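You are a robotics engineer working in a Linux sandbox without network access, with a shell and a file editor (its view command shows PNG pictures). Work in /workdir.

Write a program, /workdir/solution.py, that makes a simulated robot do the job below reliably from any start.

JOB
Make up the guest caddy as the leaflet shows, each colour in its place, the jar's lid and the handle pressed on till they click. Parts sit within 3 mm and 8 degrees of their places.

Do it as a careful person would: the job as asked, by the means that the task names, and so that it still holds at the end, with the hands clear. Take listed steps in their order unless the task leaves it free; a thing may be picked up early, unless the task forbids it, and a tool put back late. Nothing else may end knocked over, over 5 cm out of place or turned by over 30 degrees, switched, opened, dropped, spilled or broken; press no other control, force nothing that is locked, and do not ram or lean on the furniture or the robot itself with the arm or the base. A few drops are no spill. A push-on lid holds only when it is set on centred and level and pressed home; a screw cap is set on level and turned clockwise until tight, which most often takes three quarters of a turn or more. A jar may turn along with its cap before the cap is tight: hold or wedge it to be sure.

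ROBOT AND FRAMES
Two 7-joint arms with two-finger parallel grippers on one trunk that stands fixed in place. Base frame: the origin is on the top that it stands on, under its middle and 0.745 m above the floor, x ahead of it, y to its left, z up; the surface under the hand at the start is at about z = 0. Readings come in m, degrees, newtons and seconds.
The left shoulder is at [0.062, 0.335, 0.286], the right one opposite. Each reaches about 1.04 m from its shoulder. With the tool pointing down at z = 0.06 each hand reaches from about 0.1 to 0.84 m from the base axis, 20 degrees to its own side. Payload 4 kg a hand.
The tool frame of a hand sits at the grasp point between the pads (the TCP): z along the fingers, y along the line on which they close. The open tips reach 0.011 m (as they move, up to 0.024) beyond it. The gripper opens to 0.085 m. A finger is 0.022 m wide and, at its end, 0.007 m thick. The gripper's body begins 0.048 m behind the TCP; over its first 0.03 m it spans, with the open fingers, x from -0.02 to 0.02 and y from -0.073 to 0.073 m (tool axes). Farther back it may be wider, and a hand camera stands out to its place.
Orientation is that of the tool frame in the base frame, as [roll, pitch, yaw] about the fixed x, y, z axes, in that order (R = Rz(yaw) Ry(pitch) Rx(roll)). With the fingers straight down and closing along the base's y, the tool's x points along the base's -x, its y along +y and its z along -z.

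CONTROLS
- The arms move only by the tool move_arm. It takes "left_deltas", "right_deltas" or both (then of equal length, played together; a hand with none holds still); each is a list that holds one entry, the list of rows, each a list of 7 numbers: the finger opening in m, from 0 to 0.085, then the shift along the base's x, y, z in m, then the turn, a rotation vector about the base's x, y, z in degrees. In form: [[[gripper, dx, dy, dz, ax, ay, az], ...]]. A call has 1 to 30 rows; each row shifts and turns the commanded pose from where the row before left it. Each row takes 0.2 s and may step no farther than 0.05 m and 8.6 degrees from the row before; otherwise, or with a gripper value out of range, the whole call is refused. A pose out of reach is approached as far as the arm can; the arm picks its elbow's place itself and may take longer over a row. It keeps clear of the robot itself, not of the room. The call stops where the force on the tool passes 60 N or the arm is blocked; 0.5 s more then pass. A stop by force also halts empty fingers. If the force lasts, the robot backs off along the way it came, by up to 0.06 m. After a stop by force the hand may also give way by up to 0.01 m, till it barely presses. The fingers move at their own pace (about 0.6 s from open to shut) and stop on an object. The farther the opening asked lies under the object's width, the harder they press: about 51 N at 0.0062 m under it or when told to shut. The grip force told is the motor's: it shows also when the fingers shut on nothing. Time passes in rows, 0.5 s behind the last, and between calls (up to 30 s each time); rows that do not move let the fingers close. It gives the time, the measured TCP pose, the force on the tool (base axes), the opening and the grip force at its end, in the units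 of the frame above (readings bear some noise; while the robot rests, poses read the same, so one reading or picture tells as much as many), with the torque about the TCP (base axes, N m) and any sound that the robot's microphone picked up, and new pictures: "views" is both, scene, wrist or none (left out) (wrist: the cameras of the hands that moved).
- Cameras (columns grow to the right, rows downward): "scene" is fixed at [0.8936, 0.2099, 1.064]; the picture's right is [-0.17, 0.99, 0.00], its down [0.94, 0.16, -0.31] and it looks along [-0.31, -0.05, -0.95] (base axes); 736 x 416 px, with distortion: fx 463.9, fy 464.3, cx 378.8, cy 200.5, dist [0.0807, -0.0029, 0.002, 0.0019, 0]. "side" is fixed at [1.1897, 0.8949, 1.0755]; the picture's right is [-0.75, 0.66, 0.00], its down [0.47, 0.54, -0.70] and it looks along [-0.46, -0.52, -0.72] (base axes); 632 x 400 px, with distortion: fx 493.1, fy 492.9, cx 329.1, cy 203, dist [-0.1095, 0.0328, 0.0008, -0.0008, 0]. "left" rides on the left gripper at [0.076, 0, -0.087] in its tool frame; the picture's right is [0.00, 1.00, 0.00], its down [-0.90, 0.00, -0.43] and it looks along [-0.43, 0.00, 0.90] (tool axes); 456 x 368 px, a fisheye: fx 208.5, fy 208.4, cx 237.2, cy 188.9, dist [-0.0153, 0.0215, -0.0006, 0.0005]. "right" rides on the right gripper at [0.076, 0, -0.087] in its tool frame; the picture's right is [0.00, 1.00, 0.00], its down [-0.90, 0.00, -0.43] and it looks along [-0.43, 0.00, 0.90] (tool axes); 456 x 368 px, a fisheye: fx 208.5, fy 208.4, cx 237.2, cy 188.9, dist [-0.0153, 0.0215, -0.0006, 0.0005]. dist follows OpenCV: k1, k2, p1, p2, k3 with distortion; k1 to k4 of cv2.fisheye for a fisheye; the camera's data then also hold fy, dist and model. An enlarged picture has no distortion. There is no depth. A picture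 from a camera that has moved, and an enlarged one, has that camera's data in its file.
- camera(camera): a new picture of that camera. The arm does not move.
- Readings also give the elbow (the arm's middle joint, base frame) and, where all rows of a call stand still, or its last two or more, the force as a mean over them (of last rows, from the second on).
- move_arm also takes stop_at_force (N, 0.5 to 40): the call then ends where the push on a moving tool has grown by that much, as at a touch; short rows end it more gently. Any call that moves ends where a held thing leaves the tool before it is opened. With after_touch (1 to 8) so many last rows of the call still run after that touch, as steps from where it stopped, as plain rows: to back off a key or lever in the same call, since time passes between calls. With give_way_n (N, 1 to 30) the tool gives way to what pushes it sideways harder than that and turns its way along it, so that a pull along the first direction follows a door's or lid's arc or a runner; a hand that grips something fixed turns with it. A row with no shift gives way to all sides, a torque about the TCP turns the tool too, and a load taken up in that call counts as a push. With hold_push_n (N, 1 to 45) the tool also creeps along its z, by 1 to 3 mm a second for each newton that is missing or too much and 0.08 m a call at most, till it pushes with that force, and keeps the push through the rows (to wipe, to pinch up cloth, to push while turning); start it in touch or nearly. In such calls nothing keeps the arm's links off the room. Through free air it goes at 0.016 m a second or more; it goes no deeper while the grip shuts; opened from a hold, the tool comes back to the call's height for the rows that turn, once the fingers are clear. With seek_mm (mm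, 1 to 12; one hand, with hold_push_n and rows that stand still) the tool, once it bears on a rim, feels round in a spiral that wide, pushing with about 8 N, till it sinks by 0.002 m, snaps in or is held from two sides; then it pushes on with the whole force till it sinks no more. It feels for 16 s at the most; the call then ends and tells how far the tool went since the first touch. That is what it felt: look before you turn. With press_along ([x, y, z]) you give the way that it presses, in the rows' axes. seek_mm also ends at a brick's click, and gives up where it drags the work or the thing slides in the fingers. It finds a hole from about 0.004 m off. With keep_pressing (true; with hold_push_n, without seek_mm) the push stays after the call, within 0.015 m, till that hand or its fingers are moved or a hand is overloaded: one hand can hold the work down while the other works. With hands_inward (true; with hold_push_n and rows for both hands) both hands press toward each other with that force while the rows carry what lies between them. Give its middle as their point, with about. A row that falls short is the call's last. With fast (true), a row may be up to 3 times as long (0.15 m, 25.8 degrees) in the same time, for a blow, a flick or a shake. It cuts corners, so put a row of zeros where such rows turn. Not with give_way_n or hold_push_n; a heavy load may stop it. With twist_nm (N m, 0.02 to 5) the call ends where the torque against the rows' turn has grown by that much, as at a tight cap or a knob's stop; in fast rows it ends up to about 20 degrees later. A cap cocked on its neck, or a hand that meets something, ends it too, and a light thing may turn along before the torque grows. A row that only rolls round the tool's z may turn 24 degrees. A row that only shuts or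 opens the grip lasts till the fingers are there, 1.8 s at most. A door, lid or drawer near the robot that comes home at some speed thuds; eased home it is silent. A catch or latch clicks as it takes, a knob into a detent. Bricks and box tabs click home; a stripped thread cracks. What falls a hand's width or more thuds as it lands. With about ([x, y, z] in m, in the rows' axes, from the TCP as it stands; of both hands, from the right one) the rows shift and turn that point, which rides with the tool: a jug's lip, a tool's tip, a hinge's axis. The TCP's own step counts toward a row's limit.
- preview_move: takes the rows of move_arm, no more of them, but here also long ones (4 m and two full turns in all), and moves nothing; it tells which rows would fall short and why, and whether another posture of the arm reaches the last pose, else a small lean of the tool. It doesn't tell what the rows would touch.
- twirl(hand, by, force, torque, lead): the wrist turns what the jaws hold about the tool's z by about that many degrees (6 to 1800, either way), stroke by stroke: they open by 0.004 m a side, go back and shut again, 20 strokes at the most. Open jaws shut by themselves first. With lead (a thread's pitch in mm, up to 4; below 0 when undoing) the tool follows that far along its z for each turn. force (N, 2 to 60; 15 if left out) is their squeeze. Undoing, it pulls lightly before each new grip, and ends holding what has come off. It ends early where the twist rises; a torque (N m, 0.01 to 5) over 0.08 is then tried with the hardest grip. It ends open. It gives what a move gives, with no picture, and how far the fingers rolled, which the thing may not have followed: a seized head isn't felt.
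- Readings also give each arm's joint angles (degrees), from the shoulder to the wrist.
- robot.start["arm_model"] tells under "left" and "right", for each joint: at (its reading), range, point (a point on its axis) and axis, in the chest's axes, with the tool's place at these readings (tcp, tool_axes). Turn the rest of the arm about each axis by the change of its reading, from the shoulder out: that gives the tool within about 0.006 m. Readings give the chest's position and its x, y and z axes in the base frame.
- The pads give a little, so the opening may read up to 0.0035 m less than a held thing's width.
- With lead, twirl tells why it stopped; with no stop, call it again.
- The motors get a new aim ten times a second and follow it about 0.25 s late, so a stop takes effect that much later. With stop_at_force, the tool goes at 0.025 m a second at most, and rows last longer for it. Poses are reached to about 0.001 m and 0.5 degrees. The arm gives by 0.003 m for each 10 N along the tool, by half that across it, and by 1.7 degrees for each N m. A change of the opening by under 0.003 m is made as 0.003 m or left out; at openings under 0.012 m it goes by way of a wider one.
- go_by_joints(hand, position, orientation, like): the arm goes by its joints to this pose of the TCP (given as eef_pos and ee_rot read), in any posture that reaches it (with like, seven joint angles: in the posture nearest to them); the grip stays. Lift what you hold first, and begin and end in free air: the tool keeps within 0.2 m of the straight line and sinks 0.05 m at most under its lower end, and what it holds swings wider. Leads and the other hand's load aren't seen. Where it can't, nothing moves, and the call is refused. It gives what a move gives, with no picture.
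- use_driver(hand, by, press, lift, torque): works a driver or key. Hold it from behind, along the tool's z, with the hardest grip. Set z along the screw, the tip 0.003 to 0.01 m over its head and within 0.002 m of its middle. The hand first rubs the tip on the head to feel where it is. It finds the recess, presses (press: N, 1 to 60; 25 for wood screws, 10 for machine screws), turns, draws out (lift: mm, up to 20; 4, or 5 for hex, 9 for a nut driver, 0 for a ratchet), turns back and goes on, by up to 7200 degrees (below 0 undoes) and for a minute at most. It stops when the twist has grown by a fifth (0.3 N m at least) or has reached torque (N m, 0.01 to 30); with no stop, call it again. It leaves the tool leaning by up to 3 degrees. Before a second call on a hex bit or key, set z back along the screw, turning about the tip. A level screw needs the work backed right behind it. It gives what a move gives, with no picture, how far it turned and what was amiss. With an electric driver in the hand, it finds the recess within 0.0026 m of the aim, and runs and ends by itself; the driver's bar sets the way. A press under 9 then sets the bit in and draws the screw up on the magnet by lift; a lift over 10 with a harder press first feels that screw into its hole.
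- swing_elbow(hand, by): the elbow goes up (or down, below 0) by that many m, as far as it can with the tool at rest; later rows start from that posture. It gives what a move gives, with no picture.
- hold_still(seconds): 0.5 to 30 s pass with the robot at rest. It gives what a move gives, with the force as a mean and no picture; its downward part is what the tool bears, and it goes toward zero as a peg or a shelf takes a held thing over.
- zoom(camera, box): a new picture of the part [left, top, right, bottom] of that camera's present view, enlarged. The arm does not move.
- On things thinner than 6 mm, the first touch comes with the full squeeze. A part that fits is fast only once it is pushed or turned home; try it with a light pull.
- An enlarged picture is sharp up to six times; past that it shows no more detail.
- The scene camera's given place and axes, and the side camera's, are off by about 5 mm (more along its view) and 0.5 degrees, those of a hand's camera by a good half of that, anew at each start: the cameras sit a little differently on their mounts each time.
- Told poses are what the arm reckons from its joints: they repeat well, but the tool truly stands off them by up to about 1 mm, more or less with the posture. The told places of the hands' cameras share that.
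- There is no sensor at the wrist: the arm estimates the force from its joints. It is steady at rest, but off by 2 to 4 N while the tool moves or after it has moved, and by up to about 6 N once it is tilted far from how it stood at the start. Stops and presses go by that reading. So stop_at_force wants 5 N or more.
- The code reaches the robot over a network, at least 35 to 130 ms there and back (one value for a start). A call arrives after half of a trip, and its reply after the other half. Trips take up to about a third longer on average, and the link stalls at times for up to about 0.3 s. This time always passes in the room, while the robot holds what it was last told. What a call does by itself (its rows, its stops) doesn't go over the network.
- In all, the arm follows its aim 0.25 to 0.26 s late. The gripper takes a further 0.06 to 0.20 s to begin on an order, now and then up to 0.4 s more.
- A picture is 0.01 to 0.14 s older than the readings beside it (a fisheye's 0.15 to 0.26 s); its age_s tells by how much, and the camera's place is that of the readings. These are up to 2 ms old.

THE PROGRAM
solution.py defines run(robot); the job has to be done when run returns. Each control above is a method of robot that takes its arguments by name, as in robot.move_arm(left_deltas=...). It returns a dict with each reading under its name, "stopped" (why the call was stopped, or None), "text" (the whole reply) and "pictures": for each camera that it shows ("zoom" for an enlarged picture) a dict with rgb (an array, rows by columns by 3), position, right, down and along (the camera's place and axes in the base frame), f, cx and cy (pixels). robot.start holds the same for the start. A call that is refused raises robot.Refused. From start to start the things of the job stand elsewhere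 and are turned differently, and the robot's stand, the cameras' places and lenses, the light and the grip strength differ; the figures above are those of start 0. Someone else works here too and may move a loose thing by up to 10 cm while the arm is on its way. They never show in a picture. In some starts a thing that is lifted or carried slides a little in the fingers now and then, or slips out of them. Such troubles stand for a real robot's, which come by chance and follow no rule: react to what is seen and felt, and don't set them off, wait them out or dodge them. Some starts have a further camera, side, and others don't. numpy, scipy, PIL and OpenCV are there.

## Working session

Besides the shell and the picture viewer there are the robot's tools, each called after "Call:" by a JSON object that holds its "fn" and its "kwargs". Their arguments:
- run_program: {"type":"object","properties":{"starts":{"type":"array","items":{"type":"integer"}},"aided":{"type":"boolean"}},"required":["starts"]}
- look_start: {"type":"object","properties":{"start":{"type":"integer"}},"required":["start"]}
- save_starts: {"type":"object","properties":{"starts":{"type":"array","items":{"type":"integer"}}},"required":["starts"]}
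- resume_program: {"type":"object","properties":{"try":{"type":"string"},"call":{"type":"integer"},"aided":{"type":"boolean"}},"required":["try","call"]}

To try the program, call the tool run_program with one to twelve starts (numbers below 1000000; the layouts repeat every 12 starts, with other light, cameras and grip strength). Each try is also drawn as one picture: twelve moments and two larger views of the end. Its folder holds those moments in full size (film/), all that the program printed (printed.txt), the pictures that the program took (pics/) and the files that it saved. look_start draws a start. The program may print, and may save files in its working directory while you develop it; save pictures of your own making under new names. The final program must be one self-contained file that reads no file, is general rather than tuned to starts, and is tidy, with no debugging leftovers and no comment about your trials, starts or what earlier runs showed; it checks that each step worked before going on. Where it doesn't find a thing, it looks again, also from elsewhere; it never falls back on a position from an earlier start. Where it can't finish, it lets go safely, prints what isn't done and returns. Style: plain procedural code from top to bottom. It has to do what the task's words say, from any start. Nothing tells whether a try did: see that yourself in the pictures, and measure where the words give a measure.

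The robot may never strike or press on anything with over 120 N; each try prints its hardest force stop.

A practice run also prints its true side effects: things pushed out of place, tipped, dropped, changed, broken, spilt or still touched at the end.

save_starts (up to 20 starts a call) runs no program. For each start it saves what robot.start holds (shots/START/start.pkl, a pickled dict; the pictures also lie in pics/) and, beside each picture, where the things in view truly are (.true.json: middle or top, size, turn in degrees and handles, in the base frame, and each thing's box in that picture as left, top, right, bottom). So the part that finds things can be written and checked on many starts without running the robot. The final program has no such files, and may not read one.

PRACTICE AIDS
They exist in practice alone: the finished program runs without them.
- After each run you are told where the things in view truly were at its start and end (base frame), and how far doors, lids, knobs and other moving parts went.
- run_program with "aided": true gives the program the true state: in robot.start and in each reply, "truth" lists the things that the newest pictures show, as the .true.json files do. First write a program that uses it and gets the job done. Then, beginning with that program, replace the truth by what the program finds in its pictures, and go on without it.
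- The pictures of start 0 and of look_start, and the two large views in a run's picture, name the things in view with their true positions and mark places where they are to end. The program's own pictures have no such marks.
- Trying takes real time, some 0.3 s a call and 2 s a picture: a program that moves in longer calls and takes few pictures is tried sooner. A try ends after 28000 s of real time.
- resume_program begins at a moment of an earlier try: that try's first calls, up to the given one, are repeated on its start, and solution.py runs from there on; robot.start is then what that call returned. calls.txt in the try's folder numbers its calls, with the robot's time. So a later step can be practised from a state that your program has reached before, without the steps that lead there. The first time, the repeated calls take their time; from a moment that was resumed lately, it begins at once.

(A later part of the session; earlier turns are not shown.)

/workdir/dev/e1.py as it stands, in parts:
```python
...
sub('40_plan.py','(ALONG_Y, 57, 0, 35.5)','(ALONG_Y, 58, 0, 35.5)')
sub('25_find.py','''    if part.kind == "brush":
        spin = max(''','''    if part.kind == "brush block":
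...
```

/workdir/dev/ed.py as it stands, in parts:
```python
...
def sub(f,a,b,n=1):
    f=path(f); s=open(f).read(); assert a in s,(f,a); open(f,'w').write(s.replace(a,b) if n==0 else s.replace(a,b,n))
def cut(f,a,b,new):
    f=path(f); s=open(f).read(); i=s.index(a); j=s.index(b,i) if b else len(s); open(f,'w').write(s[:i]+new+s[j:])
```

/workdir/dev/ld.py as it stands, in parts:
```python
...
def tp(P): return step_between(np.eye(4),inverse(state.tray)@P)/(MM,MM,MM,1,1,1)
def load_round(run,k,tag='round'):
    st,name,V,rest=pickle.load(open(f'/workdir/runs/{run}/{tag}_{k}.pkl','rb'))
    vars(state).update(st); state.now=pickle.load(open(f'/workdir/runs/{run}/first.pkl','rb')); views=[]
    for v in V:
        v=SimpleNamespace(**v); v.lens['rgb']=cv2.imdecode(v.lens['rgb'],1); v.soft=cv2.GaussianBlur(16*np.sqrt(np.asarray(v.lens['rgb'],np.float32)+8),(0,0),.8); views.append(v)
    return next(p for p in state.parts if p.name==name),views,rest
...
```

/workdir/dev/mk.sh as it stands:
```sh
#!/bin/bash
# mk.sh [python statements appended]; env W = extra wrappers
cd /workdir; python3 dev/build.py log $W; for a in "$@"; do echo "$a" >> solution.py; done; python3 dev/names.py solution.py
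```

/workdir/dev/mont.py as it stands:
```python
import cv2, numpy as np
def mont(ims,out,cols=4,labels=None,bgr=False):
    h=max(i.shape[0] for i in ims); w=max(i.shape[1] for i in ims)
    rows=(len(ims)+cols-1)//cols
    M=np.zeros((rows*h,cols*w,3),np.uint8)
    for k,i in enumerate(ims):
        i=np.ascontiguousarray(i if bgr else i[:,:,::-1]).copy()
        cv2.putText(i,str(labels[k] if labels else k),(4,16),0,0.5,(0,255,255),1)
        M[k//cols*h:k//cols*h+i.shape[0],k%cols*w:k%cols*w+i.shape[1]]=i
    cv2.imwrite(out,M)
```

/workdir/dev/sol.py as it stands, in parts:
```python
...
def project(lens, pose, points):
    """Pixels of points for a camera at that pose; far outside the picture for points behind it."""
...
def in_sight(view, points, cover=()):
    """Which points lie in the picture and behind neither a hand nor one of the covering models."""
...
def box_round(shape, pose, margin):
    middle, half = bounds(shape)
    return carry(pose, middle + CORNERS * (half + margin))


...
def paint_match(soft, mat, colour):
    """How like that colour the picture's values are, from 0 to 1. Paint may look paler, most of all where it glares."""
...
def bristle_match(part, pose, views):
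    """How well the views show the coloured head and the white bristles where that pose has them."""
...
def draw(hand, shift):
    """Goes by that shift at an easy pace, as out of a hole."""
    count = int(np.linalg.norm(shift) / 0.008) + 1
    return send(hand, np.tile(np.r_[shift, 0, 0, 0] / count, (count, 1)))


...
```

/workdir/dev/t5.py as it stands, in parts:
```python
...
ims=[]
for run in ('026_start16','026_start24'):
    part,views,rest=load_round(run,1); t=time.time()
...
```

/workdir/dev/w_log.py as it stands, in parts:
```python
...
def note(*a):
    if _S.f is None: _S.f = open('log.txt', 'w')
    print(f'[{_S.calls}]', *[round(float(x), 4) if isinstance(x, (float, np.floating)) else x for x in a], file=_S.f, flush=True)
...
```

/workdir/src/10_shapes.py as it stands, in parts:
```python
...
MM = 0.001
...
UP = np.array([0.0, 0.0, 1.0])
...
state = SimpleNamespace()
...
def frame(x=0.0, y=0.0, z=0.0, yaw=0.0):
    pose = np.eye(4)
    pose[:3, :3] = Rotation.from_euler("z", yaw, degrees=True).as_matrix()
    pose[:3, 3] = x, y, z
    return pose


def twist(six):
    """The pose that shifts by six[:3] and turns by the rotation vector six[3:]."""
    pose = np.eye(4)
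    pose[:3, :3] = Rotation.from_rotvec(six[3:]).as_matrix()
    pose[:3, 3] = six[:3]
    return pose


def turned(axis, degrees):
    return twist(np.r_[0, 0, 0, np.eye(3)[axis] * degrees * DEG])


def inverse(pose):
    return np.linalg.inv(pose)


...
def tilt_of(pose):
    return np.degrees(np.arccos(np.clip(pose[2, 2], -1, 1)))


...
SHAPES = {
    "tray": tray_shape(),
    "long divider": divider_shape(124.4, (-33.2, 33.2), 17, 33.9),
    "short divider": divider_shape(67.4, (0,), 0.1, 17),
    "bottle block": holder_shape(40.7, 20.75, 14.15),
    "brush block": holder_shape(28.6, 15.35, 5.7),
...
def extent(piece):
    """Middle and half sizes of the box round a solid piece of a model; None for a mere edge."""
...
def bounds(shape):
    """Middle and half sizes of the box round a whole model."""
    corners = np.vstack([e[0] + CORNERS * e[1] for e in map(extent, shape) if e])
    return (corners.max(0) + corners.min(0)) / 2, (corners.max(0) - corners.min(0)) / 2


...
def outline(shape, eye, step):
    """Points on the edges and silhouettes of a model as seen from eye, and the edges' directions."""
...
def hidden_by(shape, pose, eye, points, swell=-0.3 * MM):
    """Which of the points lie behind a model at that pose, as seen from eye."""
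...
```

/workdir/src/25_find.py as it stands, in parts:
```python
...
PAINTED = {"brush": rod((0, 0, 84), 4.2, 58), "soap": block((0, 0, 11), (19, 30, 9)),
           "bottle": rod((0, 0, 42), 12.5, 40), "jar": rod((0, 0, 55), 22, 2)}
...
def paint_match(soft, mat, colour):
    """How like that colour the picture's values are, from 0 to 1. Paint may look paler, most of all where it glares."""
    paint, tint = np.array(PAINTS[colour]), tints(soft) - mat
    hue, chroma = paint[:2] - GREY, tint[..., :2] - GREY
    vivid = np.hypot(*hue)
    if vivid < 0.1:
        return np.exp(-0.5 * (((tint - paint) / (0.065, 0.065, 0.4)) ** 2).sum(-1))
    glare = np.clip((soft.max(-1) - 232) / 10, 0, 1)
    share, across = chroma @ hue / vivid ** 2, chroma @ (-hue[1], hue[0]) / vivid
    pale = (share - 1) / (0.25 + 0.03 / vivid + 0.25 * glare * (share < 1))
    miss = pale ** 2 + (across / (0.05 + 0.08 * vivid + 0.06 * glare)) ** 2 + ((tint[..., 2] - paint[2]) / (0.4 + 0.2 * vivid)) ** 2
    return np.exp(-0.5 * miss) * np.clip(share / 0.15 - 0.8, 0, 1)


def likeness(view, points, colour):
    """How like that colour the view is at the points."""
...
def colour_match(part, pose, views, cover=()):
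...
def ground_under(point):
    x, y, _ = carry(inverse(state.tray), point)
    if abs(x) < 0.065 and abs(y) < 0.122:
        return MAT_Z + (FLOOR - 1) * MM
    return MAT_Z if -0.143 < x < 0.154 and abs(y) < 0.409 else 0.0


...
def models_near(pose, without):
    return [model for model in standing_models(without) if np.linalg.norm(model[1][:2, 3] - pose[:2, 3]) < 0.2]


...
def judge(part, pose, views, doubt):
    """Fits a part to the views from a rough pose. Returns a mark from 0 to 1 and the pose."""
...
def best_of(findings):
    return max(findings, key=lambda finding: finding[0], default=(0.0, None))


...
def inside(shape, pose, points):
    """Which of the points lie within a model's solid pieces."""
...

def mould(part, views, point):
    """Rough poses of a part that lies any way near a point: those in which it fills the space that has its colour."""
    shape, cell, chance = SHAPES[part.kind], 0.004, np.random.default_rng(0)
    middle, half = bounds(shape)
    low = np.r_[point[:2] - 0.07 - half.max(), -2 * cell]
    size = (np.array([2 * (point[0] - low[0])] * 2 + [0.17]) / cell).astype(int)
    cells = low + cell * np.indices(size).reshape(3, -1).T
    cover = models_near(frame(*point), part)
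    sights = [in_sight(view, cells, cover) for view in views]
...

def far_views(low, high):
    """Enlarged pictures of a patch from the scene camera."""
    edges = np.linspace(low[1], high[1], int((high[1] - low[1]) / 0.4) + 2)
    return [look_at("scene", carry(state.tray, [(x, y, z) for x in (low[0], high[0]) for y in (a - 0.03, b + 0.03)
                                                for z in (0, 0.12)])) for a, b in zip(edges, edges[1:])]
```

View /workdir/dev/a.png

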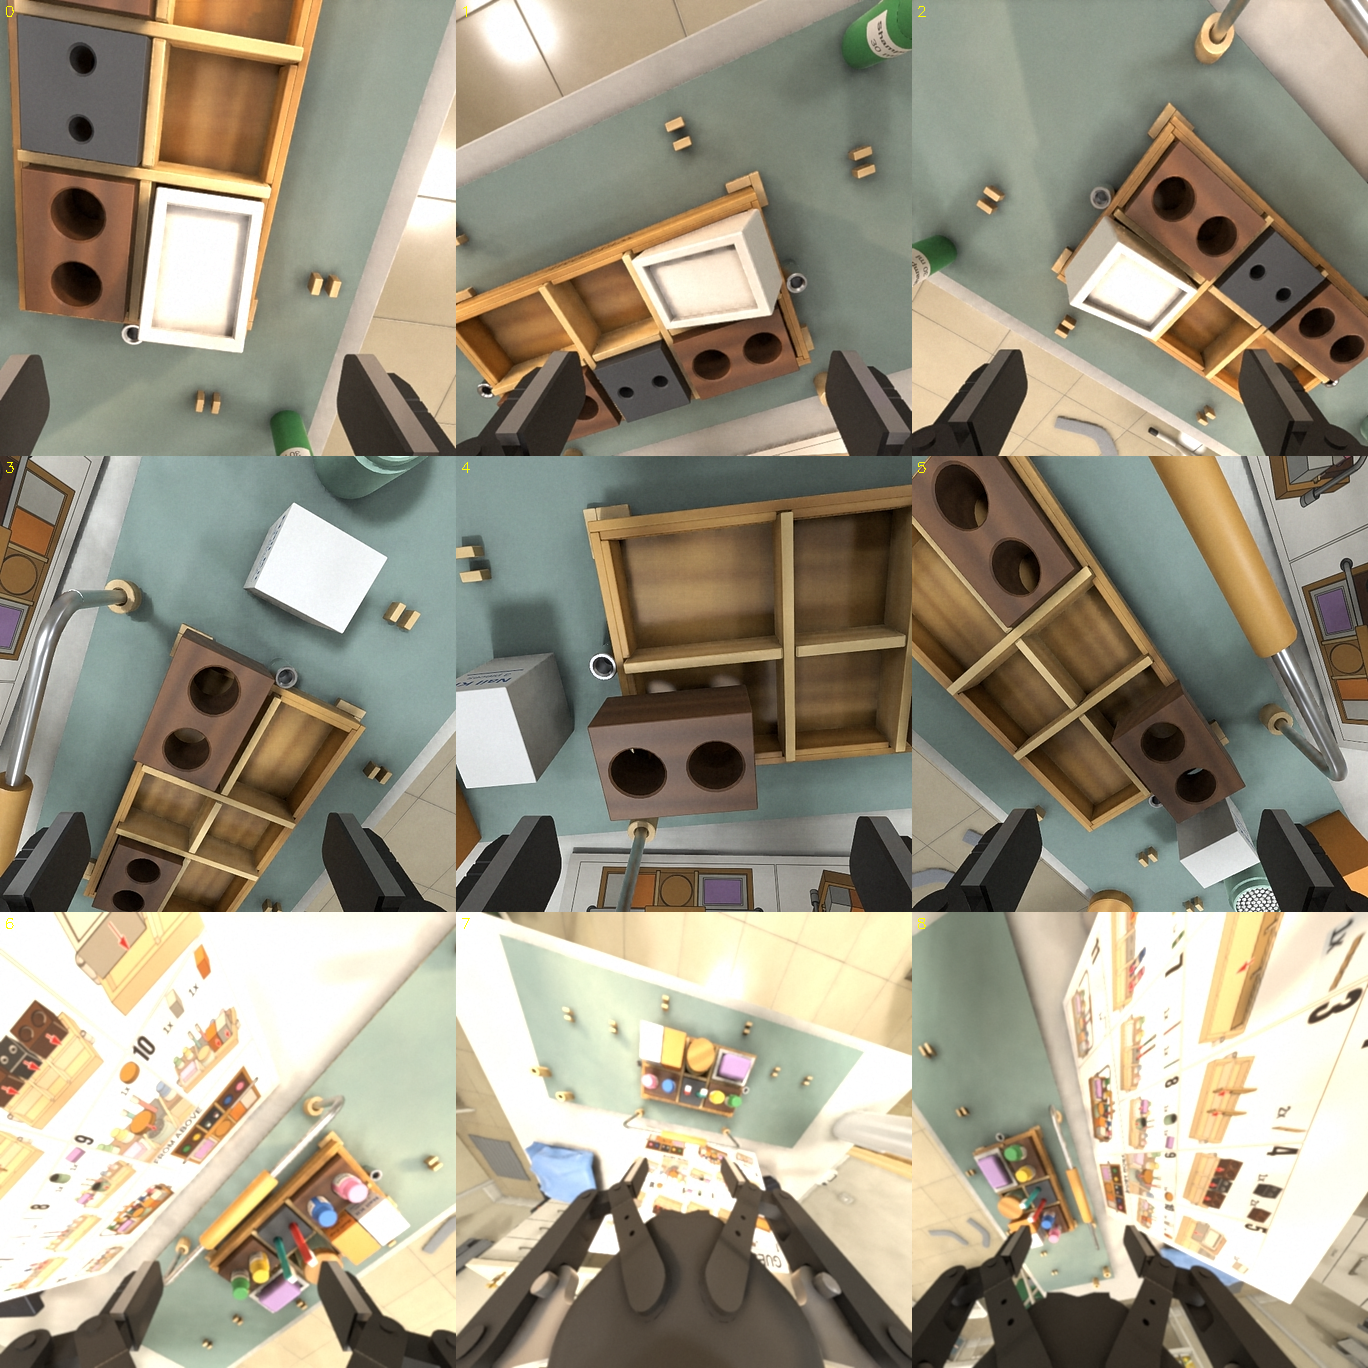

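```bash
cd /workdir/dev; cat > t6.py <<'E'
from ld import *
from mont import mont
ims=[]
for run,k in (('026_start16',1),('026_start16',2),('026_start24',1),('025_start20',1)):
    part,views,rest=load_round(run,k)
    print(run,part.name,[v.lens['rgb'].shape for v in views])
    for v in views:
        a=paint_match(v.soft,np.median(state.mat_tints[v.camera],0),part.colour)
        im=np.asarray(v.lens['rgb'])
        ims+=[cv2.resize(im,None,fx=.6,fy=.6,interpolation=cv2.INTER_AREA),cv2.resize(np.repeat((a*255).astype(np.uint8)[...,None],3,2),None,fx=.6,fy=.6,interpolation=cv2.INTER_AREA)]
mont(ims,'a.png',6)
E
python3 t6.py
```

```text
026_start16 soap dish [(456, 456, 3), (456, 456, 3), (456, 456, 3)]
026_start16 soap dish [(456, 456, 3), (456, 456, 3), (456, 456, 3)]
026_start24 right bottle block [(456, 456, 3), (456, 456, 3), (456, 456, 3)]
025_start20 teal toothbrush [(456, 456, 3), (456, 456, 3), (456, 456, 3)]
```

View /workdir/dev/a.png

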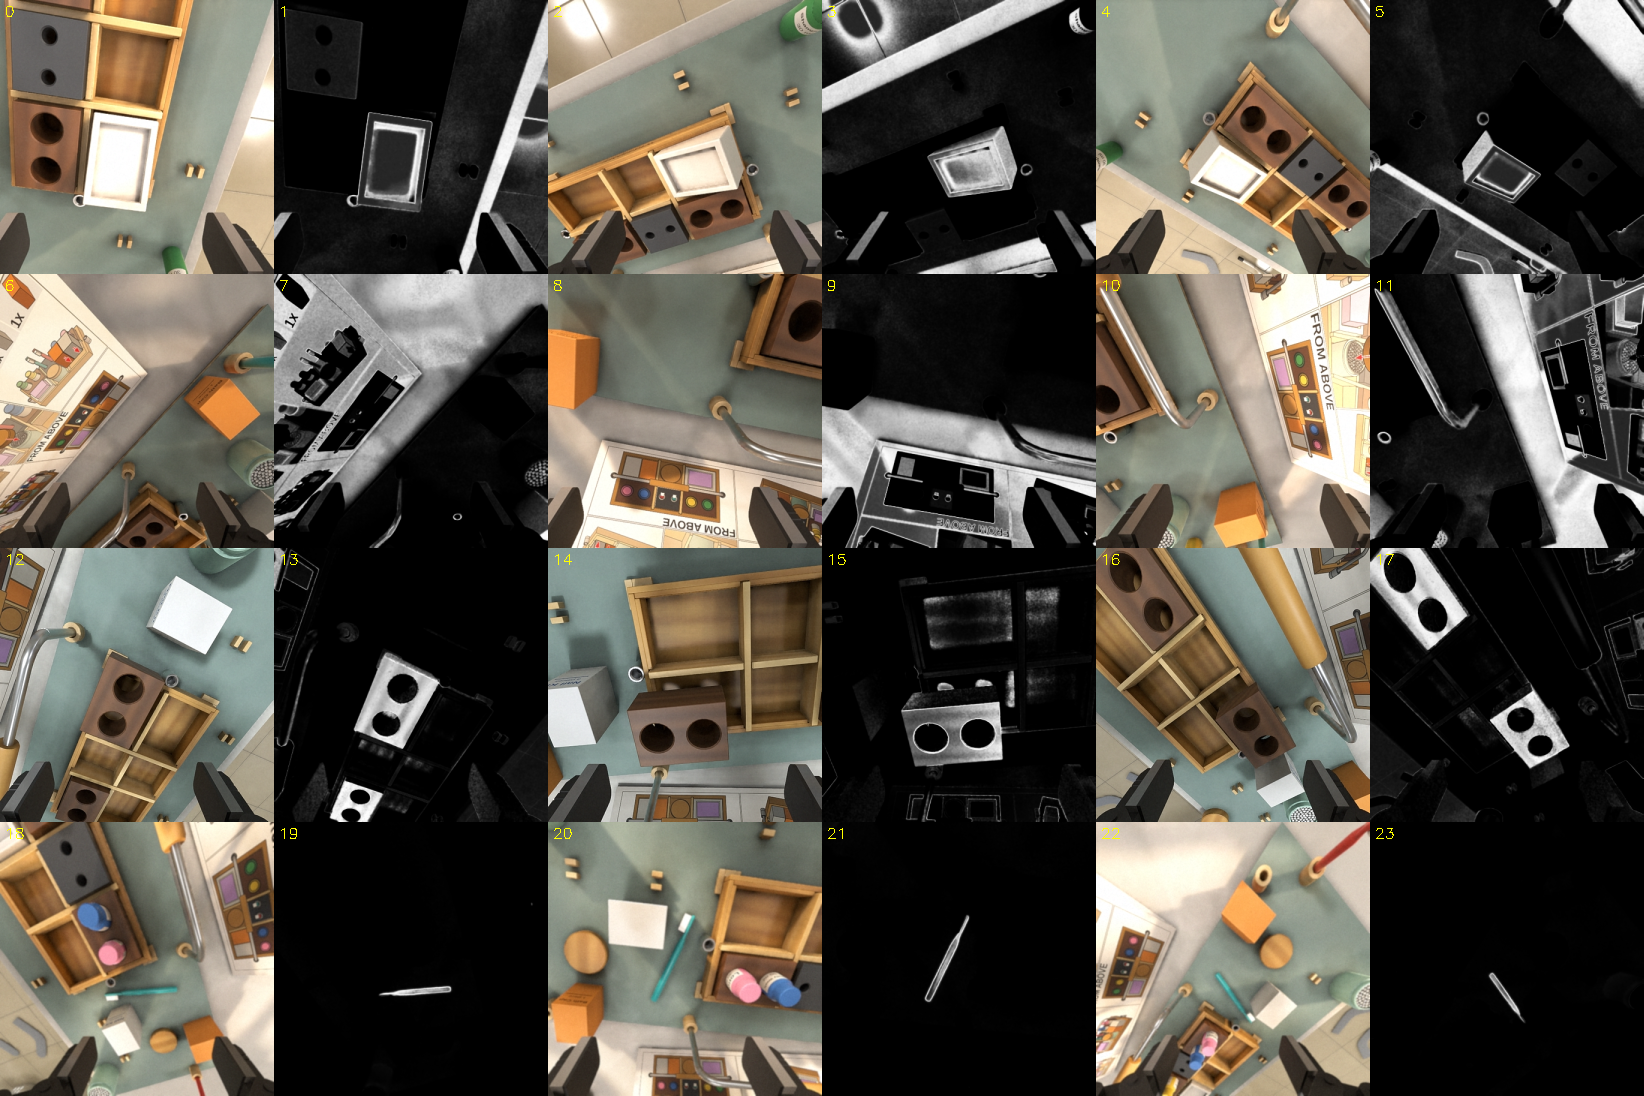

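```bash
cd /workdir/dev; cp -r ../src src_bak3; cat ed.py; python3 - <<'E'
from ed import *
sub('25_find.py','''    if vivid < 0.1:
        return np.exp(-0.5 * (((tint - paint) / (0.065, 0.065, 0.4)) ** 2).sum(-1))
    glare = np.clip((soft.max(-1) - 232) / 10, 0, 1)
''','''    glare = np.clip((soft.max(-1) - 232) / 10, 0, 1)
    if vivid < 0.1:
        bleached = np.clip((soft.min(-1) - 232) / 20, 0, 1)[..., None]
        return np.exp(-0.5 * (((tint - paint + bleached * (mat + paint) * (1, 1, 0)) / (0.065, 0.065, 0.4)) ** 2).sum(-1))
''')
cut('25_find.py','def mould(part','def far_views','''def edge_distances(view, colour):
    """For eight directions, how far each pixel lies from an edge of that direction: from any, and from one by that colour."""
    dx, dy = (cv2.Sobel(view.soft, cv2.CV_32F, *order) for order in ((1, 0), (0, 1)))
    edges = cv2.Canny(np.int16(dx), np.int16(dy), 10, 20, L2gradient=True) > 0
    direction = np.angle(-((dx + 1j * dy) ** 2).sum(2))
    coloured = cv2.dilate(paint_match(view.soft, np.median(state.mat_tints[view.camera], 0), colour), np.ones((5, 5))) > 0.25
    return np.array([[cv2.distanceTransform(np.uint8(~(mask & (np.cos(direction - k * np.pi / 4) > 0.83))), cv2.DIST_L2, 3)
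                      for k in range(8)] for mask in (edges, edges & coloured)])


def outlines(shape, sides, count):
    """For each side from which a model is seen: so many points of its outline, and points a little farther along it."""
    table = []
    for eye in bounds(shape)[0] + 0.3 * sides:
        points, along = outline(shape, eye, 3 * MM)
        seen = np.flatnonzero(~hidden_by(shape, np.eye(4), eye, points))
        some = seen[np.linspace(0, len(seen) - 1, count).astype(int)]
        table.append(np.vstack([points[some], points[some] + MM * along[some]]))
    return np.float32(table - bounds(shape)[0])


def mould(part, views, point):
    """Rough poses of a part that lies any way near a point.

    They are bred from random ones, for filling the space that has its colour and for lying on edges in every view.
    """
    shape, cell, chance = SHAPES[part.kind], 0.004, np.random.default_rng(0)
    middle, half = bounds(shape)
    low = np.r_[point[:2] - 0.08 - half.max(), -2 * cell]
    size = (np.array([2 * (point[0] - low[0])] * 2 + [0.18]) / cell).astype(int)
    cells = low + cell * (np.indices(size).reshape(3, -1).T + 0.5)
    cover = models_near(frame(*point), part)
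    sights = [in_sight(view, cells, cover) for view in views]
    colours = [likeness(view, cells.reshape(size[0], -1, 3), part.colour).ravel() for view in views]
    space = np.exp((np.array(sights) * np.log(np.minimum(colours, 0.5) + 0.1)).sum(0) / 3 + (3 - np.sum(sights, 0)) * np.log(0.2) / 3) / 0.6
    solid = np.any([inside(*model, cells) for model in cover if model[1] is not (part.host and part.host.pose)], 0)
    space[solid | (cells[:, 2] < ground_under(point) - 0.004)] = -0.5
    sides = Rotation.random(400, 0).apply(UP)
    table, nearest_side = outlines(shape, sides, 48), cKDTree(sides)
    distances = [edge_distances(view, part.colour) for view in views]
    centre, extents = extent(PAINTED.get(part.kind, shape[0]))
    probes = centre - middle + chance.uniform(-0.8, 0.8, (32, 3)) * extents

    def cell_of(points):
        return np.ravel_multi_index(np.moveaxis(((points - low) / cell).astype(int), -1, 0), size, "clip")

    def rate(places, turns, blur):
        turns = np.float32(turns.as_matrix().transpose(0, 2, 1))
        score = 0.3 * space[cell_of(probes @ turns + places[:, None])].mean(1)
        for view, sight, distance in zip(views, sights, distances):
            toward = view.pose[:3, 3] - places
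            reach = np.linalg.norm(toward, axis=1, keepdims=True)
            points = table[nearest_side.query(np.einsum("nij,nj->ni", turns, toward / reach))[1]] @ turns + places[:, None]
            pixels, ahead = np.split(project(view.lens, view.pose, points), 2, 1)
            direction = np.rint(np.arctan2(*(ahead - pixels).T[::-1]).T * 8 / np.pi).astype(int) % 8
            x, y = np.clip(pixels + 0.5, 0, np.array(distance.shape[:1:-1]) - 1).astype(int).transpose(2, 0, 1)
            near = (1 / (1 + (distance[:, direction, y, x] * reach / view.lens["f"] / blur) ** 2)).T @ (0.3, 0.7)
            score += np.where(sight[cell_of(points[:, :48])], near.T, 0.25).mean(1) / len(views)
        return score

    count, odds = 24000, np.maximum(space, 0) ** 4
    faces = Rotation.create_group("O")[chance.integers(0, 24, count)]
    faces[:count // 3] = Rotation.identity(count // 3)
    leans = Rotation.from_rotvec(chance.normal(0, 0.45, (count, 3)) * chance.uniform(0, 1, (count, 1)))
    turns = leans * Rotation.from_euler("z", chance.uniform(0, 360, count), degrees=True) * faces
    places = cells[chance.choice(len(cells), count, p=odds / odds.sum())] - turns.apply(centre - middle)
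    order = np.argsort(-np.concatenate([rate(places[k], turns[k], 0.006) for k in np.split(np.arange(count), 6)]))
    for stage in range(30):
        spread, kept = 0.93 ** stage, int(240 * 0.93 ** stage)
        jolt = chance.normal(0, spread, (kept, 24, 6)) * chance.uniform(0, 1, (kept, 24, 6)) ** 2
        jolt[:, 0] = 0
        jolt, order = jolt.reshape(-1, 6), np.repeat(order[:kept], 24)
        places = places[order] + 0.02 * jolt[:, :3]
        turns = turns[order] * Rotation.from_rotvec(0.02 * jolt[:, 3:] / np.maximum(np.hypot(np.roll(half, 1), np.roll(half, 2)), 0.02))
        scores = rate(places, turns, 0.001 + 0.005 * spread)
        order = scores.reshape(kept, 24).argmax(1) + 24 * np.arange(kept)
        order = order[np.argsort(-scores[order])]
    poses = []
    for k in order:
        pose = twist(np.r_[places[k], turns[k].as_rotvec()]) @ frame(*-middle)
        corners = box_round(shape, pose, 0)
        if all(cKDTree(box_round(shape, other, 0)).query(corners)[0].max() > 0.01 for other in poses):
            poses.append(pose)
            note('   mould', scores[k])
    return poses[:5]


''')
E
cd ..; dev/mk.sh; cd dev; cat > t5.py <<'E'
from ld import *
from mont import mont
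sol.note=lambda *a:None
ims=[]
for a in sys.argv[1:]:
    run,k=a.split(':')
    part,views,rest=load_round(run,int(k)); t=time.time()
    R=mould(part,views,rest[0]); print(a,part.name,'t',round(time.time()-t,1)); F=[]
    c=frame(*bounds(SHAPES[part.kind])[0])
    for r in R:
        m,p=judge(part,r,views,(4,4,5,6,6,6)); F.append((m,p))
        print('  ',tp(r@c).round(),'->',round(m,2),tp(p@c).round(),round(tilt_of(p)),round(colour_match(part,p,views,models_near(p,part)),2))
    for v in views:
        ims.append(cv2.resize(dbg.draw(sol,v,[(SHAPES[part.kind],best_of(F)[1])],2),None,fx=.3,fy=.3,interpolation=cv2.INTER_AREA))
mont(ims,'a.png',6)
E
python3 t5.py 026_start16:1 026_start24:1 026_start18:1 025_start20:1 021_start12:1 022_start12:1 024_start12:1 024_start12:3
```

```text
import os
def path(f): return '/workdir/'+f if os.path.exists('/workdir/'+f) else '/workdir/src/'+f
def sub(f,a,b,n=1):
    f=path(f); s=open(f).read(); assert a in s,(f,a); open(f,'w').write(s.replace(a,b) if n==0 else s.replace(a,b,n))
def cut(f,a,b,new):
    f=path(f); s=open(f).read(); i=s.index(a); j=s.index(b,i) if b else len(s); open(f,'w').write(s[:i]+new+s[j:])
026_start16:1 soap dish t 5.7
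   [ 35. -83.  39. -21.   1.  -0.] -> 0.91 [ 35. -83.  39. -21.   1.  -0.] 21 0.75
026_start24:1 right bottle block t 5.8
   [-48.  98.  53.   1.   1.  -0.] -> 0.9 [-47.  98.  53.   0.  -0.  -0.] 0 0.39
026_start18:1 handle t 18.7
   [-126.    0.   67.   -0.   -3.   -0.] -> 0.78 [-126.    1.   68.    0.   -3.   -0.] 3 0.52
   [-126.    4.   65.    3.    6. -179.] -> 0.72 [-126.    2.   71.   -5.   -2.  180.] 3 0.56
   [-126.   -1.   67.   -5.   -2.   -1.] -> 0.72 [-126.   -0.   72.   -1.   -3.   -0.] 3 0.52
   [-121.    4.   67.    1.   -7.   -0.] -> 0.69 [-124.    3.   73.    2.   -5.   -0.] 6 0.53
   [-129.   -1.   64.   -1.   -2. -179.] -> 0.75 [-126.    0.   69.   -4.    1.  180.] 2 0.56
025_start20:1 teal toothbrush t 6.6
   [ -30.  176.   -2. -112.   25.  129.] -> 0.64 [ -32.  179.    8. -114.   25.  128.] 84 0.54
   [-34. 178.   2. -20. -86.  -6.] -> 0.74 [ -32.  179.    6. -119.   26.  125.] 88 0.56
021_start12:1 teal toothbrush t 6.4
   [ -35.  153.   21. -128.   40.   95.] -> 0.67 [ -34.  155.   26. -122.    0.   78.] 107 0.62
   [ -37.  156.   24. -133.   16.   79.] -> 0.68 [ -35.  156.   28. -128.   15.   84.] 109 0.57
   [-56. 166.  13.  14.  69. -34.] -> 0.6 [-56. 165.  24. -16.  75. -72.] 71 0.53
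   [-54. 163.  10.  12.  62. -33.] -> 0.58 [-53. 165.  31. -14.  67. -72.] 64 0.38
022_start12:1 soap t 5.8
   [  30.  -76.   55.   12.   -1. -179.] -> 0.48 [  28.  -76.   51.   11.   -2. -179.] 7 0.48
   [  30.  -84.   57. -172.    2.   -9.] -> 0.53 [  28.  -81.   59. -170.    3.   -8.] 169 0.45
   [  30.  -74.   53. -160.    0.   -1.] -> 0.57 [  28.  -76.   58. -161.    2.   -2.] 161 0.49
024_start12:1 left short divider t 6.2
   [  10. -204.   10.  -57.   72.   51.] -> 0.93 [  10. -203.   10.  -57.   73.   51.] 89 0.88
024_start12:3 teal toothbrush t 6.2
   [  58. -186.   -1.   97.   29.  -96.] -> 0.61 [  55. -187.    6.   97.   30.  -95.] 86 0.66
   [  55. -187.    3.  100.   36.  -96.] -> 0.67 [  55. -186.    8.  100.   38.  -94.] 91 0.66
```

View /workdir/dev/a.png

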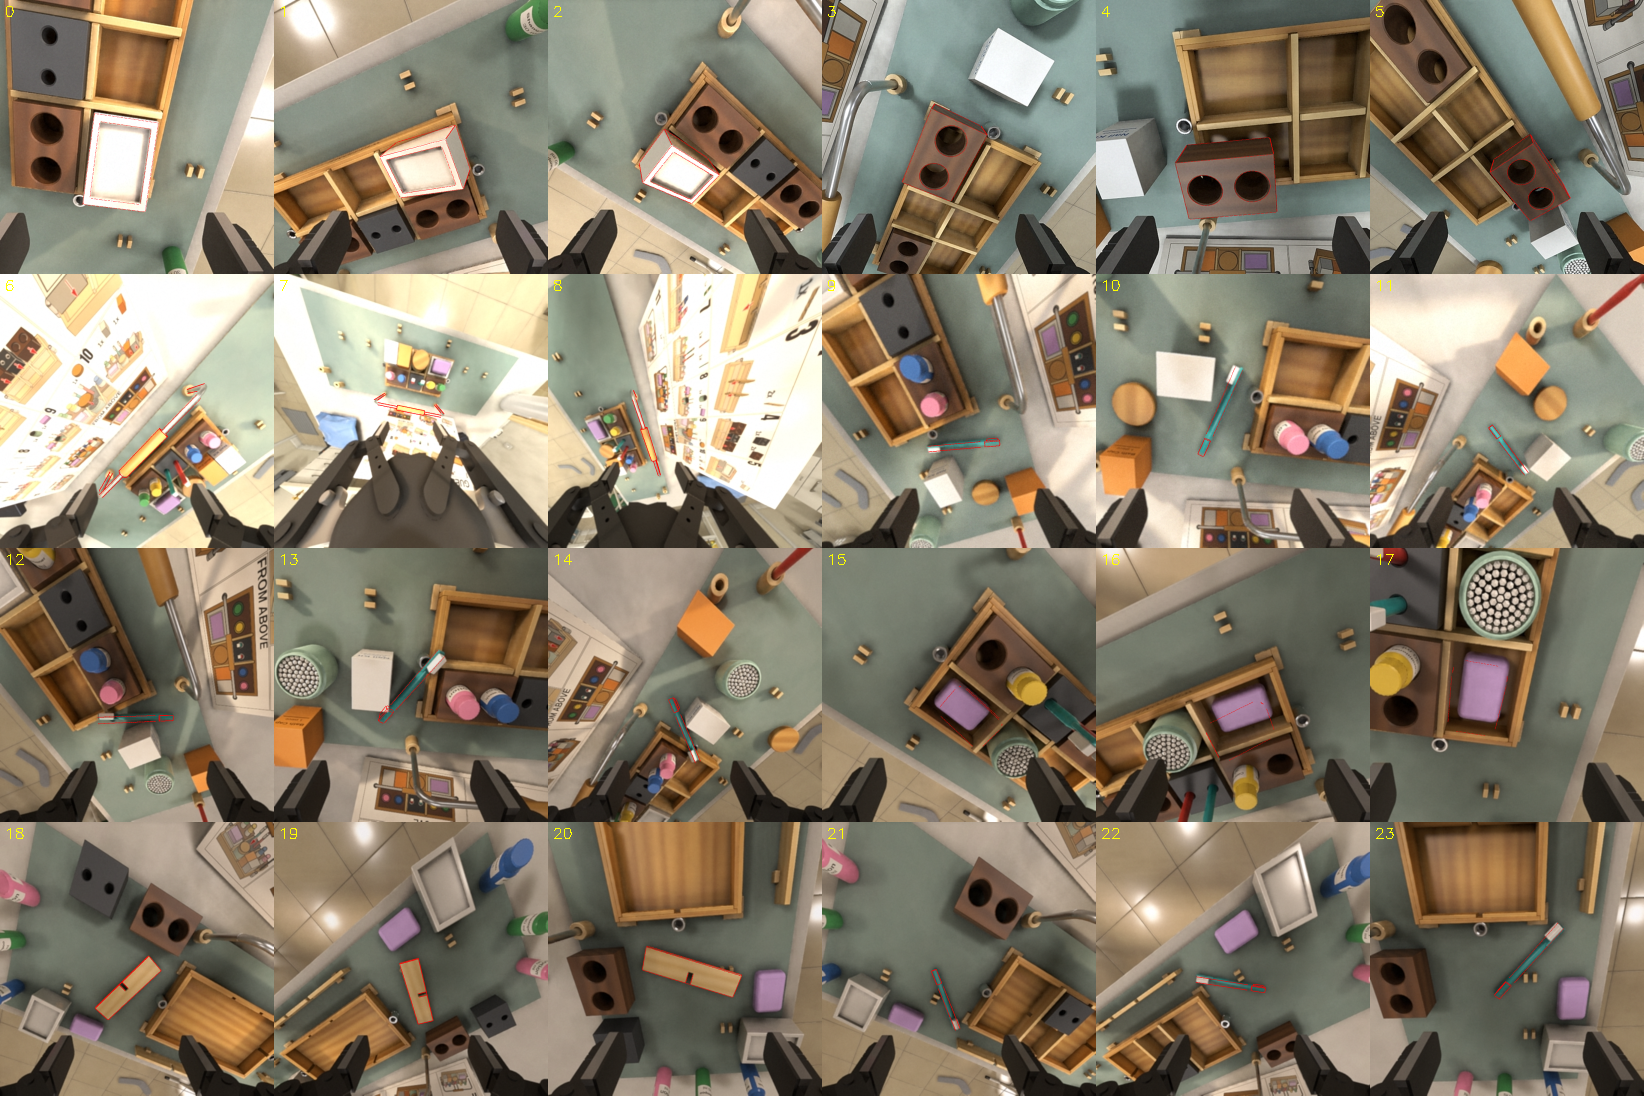

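```bash
cd /workdir/dev; cat > t6.py <<'E'
from ld import *
from mont import mont
sol.note=lambda *a:None
ims=[]
for a in sys.argv[1:]:
    run,k=a.split(':')
    part,views,rest=load_round(run,int(k)); t=time.time()
    R=mould(part,views,rest[0]); F=[]
    c=frame(*bounds(SHAPES[part.kind])[0])
    for r in R[:2]:
      for ax in range(3):
        m,p=judge(part,r@c@turned(ax,180)@inverse(c),views,(4,4,8,6,6,6)); F.append((m,p))
        print('  ',tp(r@c).round(),'->',round(m,2),tp(p@c).round(),round(tilt_of(p)),round(colour_match(part,p,views,models_near(p,part)),2),bristle_match(part,p,views))
    p=best_of(F)[1]
    for v in views:
        u=project(v.lens,v.pose,(p@c)[:3,3]); im=dbg.draw(sol,v,[(SHAPES[part.kind],p)],3); x,y=np.clip((u*3).astype(int),280,456*3-280)
        ims.append(im[y-280:y+280,x-280:x+280])
mont(ims,'a.png',3)
E
python3 t6.py 025_start20:1 024_start12:3
```

```text
   [ -30.  176.   -2. -112.   25.  129.] -> 0.75 [-31. 180.   9. 122.  -8. 112.] 94 0.49 1.9251855106951183
   [ -30.  176.   -2. -112.   25.  129.] -> 0.75 [-31. 180.  10. 123.  -8. 111.] 95 0.48 2.0464816268912895
   [ -30.  176.   -2. -112.   25.  129.] -> 0.57 [ -32.  179.    9. -113.   22.  130.] 83 0.55 0.7347317898079836
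   [-34. 178.   2. -20. -86.  -6.] -> 0.75 [-31. 180.   8. 120.  -6. 113.] 92 0.5 2.1669987626695333
   [-34. 178.   2. -20. -86.  -6.] -> 0.75 [-31. 180.   8. 119.  -7. 114.] 91 0.5 2.079615701735621
   [-34. 178.   2. -20. -86.  -6.] -> 0.73 [ -32.  178.    9. -122.   27.  122.] 91 0.55 0.7683552866225588
   [  58. -186.   -1.   97.   29.  -96.] -> 0.64 [  54. -187.   10. -100.  -63. -106.] 94 0.64 2.928354139645157
   [  58. -186.   -1.   97.   29.  -96.] -> 0.65 [  54. -187.    9. -101.  -55. -103.] 93 0.65 3.26736420134068
   [  58. -186.   -1.   97.   29.  -96.] -> 0.56 [  55. -186.    7.   94.   53. -112.] 86 0.67 0.6984403304150787
   [  55. -187.    3.  100.   36.  -96.] -> 0.66 [  54. -187.    9.  -98.  -55. -103.] 92 0.63 2.6528064469022286
   [  55. -187.    3.  100.   36.  -96.] -> 0.68 [  53. -186.    7.  -98.  -51. -102.] 91 0.6 2.4787158103324844
   [  55. -187.    3.  100.   36.  -96.] -> 0.63 [  55. -187.    9.  100.   34.  -91.] 91 0.66 1.0509123542924514
```

View /workdir/dev/a.png

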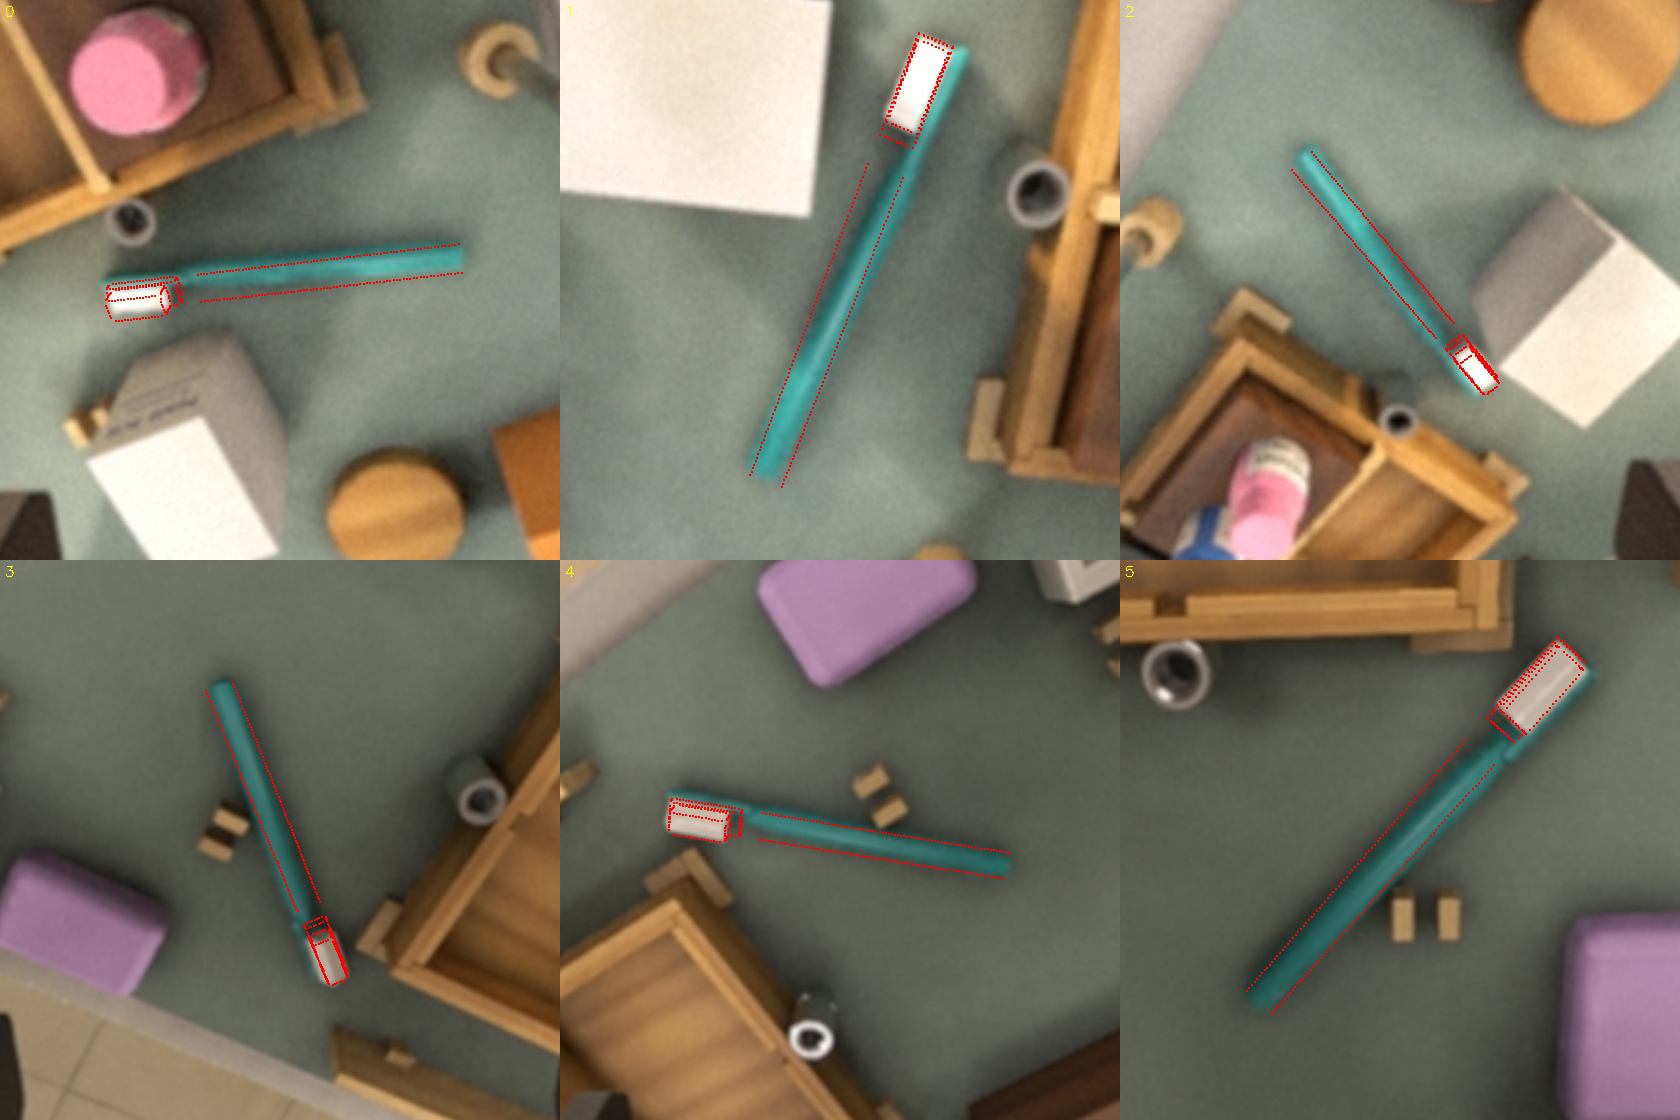

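```bash
cd /workdir/dev; python3 - <<'E'
from ed import *
cut('25_find.py','def edge_distances','def outlines','''def clues(view, colour):
    """Maps of a view: how like white and how like that colour it is, and for eight directions how far each pixel
    lies from an edge of that direction: from any, and from one that borders on the colour.
    """
    mat = np.median(state.mat_tints[view.camera], 0)
    alike = np.minimum([2 * paint_match(view.soft, mat, paint) for paint in (colour, "white")], 1)
    dx, dy = (cv2.Sobel(view.soft, cv2.CV_32F, *order) for order in ((1, 0), (0, 1)))
    edges = cv2.Canny(np.int16(dx), np.int16(dy), 15, 30, L2gradient=True) > 0
    direction = np.angle(-((dx + 1j * dy) ** 2).sum(2))
    return alike, np.array([[cv2.distanceTransform(np.uint8(~mask | (np.cos(direction - k * np.pi / 4) < 0.83)), cv2.DIST_L2, 3)
                             for k in range(8)] for mask in (edges, edges & (cv2.dilate(alike[0], np.ones((5, 5))) > 0.5))])


''')
cut('25_find.py','    sights = [in_sight(view, cells, cover)','    order = np.argsort(-np.conc','''    sights, maps = [in_sight(view, cells, cover) for view in views], [clues(view, part.colour) for view in views]
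    blocked = np.any([inside(*model, cells) for model in cover if model[1] is not (part.host and part.host.pose)], 0)
    blocked |= cells[:, 2] < ground_under(point) - 0.006
    odds = 1.0 - blocked
    for view, sight in zip(views, sights):
        odds *= np.where(sight, np.minimum(likeness(view, cells.reshape(size[0], -1, 3), part.colour).ravel(), 0.5) + 0.04, 0.15)
    sides = Rotation.random(400, 0).apply(UP)
    table, nearest_side = outlines(shape, sides, 48), cKDTree(sides)
    painted, white = extent(PAINTED.get(part.kind, shape[0])), np.arange(32) < 8 * (part.kind == "brush")
    spans = np.where(white[:, None, None], extent(shape[-1]) if white.any() else 0, painted)
    probes = spans[:, 0] - middle + chance.uniform(-0.8, 0.8, (32, 3)) * spans[:, 1]

    def rate(places, turns, blur):
        turns, score = turns.as_matrix().transpose(0, 2, 1), 0
        for view, sight, (alike, distance) in zip(views, sights, maps):
            toward = view.pose[:3, 3] - places
            reach = np.linalg.norm(toward, axis=1, keepdims=True)
            rim = table[nearest_side.query(np.einsum("nij,nj->ni", turns, toward / reach))[1]]
            points = np.hstack([probes @ turns, rim @ turns]) + places[:, None]
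            index = np.ravel_multi_index(((points[:, :80] - low) / cell).astype(int).T, size, "clip")
            pixels = project(view.lens, view.pose, points).T
            direction = np.rint(np.arctan2(*(pixels[::-1, 80:] - pixels[::-1, 32:80])) * 8 / np.pi).astype(int) % 8
            x, y = (np.clip(pixels[k, :80] + 0.5, 0, alike.shape[2 - k] - 1).astype(int) for k in (0, 1))
            near = 1 / (1 + (distance[:, direction, y[32:], x[32:]] * reach.T / view.lens["f"] / blur) ** 2)
            marks = np.vstack([alike[1 * white[:, None], y[:32], x[:32]], 0.3 * near[0] + 0.7 * near[1]])
            score += (np.where(sight[index], marks, 0.25) - blocked[index]).mean(0)
        return score / len(views)

    count = 24000
    faces = Rotation.create_group("O")[chance.integers(0, 24, count)]
    faces[:count // 3] = Rotation.identity(count // 3)
    leans = Rotation.from_rotvec(chance.normal(0, 0.45, (count, 3)) * chance.uniform(0, 1, (count, 1)))
    turns = leans * Rotation.from_euler("z", chance.uniform(0, 360, count), degrees=True) * faces
    places = cells[chance.choice(len(cells), count, p=odds ** 2 / (odds ** 2).sum())] - turns.apply(painted[0] - middle)
''')
E
cd ..; dev/mk.sh; cd dev; python3 t5.py 026_start16:1 026_start24:1 026_start18:1 025_start20:1 021_start12:1 021_start12:2 024_start12:1 024_start12:3 025_start20:4 025_start20:7 025_start19:1 025_start16:1
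```

```text
026_start16:1 soap dish t 7.6
   [ 35. -83.  39. -21.  -0.   0.] -> 0.89 [ 35. -83.  39. -21.   0.  -0.] 21 0.75
026_start24:1 right bottle block t 6.7
   [-47.  98.  53.   1.   0.   0.] -> 0.9 [-47.  98.  53.   0.  -0.  -0.] 0 0.39
026_start18:1 handle t 19.6
   [-125.    2.   66.    5.    4. -180.] -> 0.74 [-126.    2.   70.   -5.   -2.  180.] 3 0.56
   [-125.    1.   66.   -5.    1.  179.] -> 0.79 [-126.    1.   68.   -5.   -0.  180.] 3 0.56
   [-127.   -1.   66.   -5.   -2.   -1.] -> 0.73 [-126.   -0.   71.   -1.   -3.   -0.] 3 0.52
   [-116.    3.   68.   -7.  -12.    0.] -> 0.71 [-119.    1.   68.   -0.  -10.   -1.] 10 0.52
   [-117.   -7.   70.   19.  -13. -179.] -> 0.62 [-120.   -6.   84.  -16.   11.  179.] 13 0.52
025_start20:1 teal toothbrush t 7.9
   [-30. 179.   2.  70.  62.  48.] -> 0.86 [-31. 179.   5.  70.  62.  48.] 90 0.61
021_start12:1 teal toothbrush t 7.7
   [ -35.  153.   22. -130.   39.   93.] -> 0.65 [ -34.  155.   26. -122.   -1.   77.] 107 0.62
   [-40. 155.  26.  92. -52. 143.] -> 0.9 [-38. 153.  26.  91. -53. 144.] 73 0.61
   [ -37.  156.   25. -131.    8.   77.] -> 0.57 [ -36.  157.   32. -131.    7.   78.] 113 0.54
021_start12:2 teal toothbrush t 7.7
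   [  -8. -209.    5.  -58.   95. -107.] -> 0.88 [  -7. -209.    5.  -57.   96. -106.] 90 0.63
024_start12:1 left short divider t 7.4
   [   9. -203.   11.  -58.   73.   50.] -> 0.93 [  10. -203.   10.  -58.   73.   51.] 89 0.88
024_start12:3 teal toothbrush t 7.5
   [  54. -186.    5.   64.   97.  113.] -> 0.73 [  54. -186.    7.   64.   97.  115.] 89 0.62
   [  57. -186.    0.   97.   31.  -96.] -> 0.63 [  55. -187.    6.   98.   33.  -93.] 88 0.67
   [  54. -186.    7.  -97.  -71. -115.] -> 0.75 [  54. -187.    7.  -95.  -71. -116.] 91 0.64
025_start20:4 teal toothbrush t 7.6
   [   5. -189.   12.   24.  101.   83.] -> 0.78 [   5. -188.   10.   25.   99.   83.] 90 0.46
025_start20:7 teal toothbrush t 8.6
   [   5. -188.   12.   24.  103.   85.] -> 0.77 [   4. -187.   13.   25.  103.   85.] 92 0.5
   [   4. -187.    8.   21.   97.   85.] -> 0.76 [   4. -187.    9.   22.   99.   84.] 89 0.49
025_start19:1 teal toothbrush t 6.7
   [-116.  344.   60.    0.   -0.   -1.] -> 0.75 [-117.  344.   63.   -0.    0.   -2.] 0 0.63
025_start16:1 teal toothbrush t 6.6
   [-116.  344.   61.    0.    0.    1.] -> 0.79 [-116.  343.   63.    0.    0.    0.] 1 0.51
```

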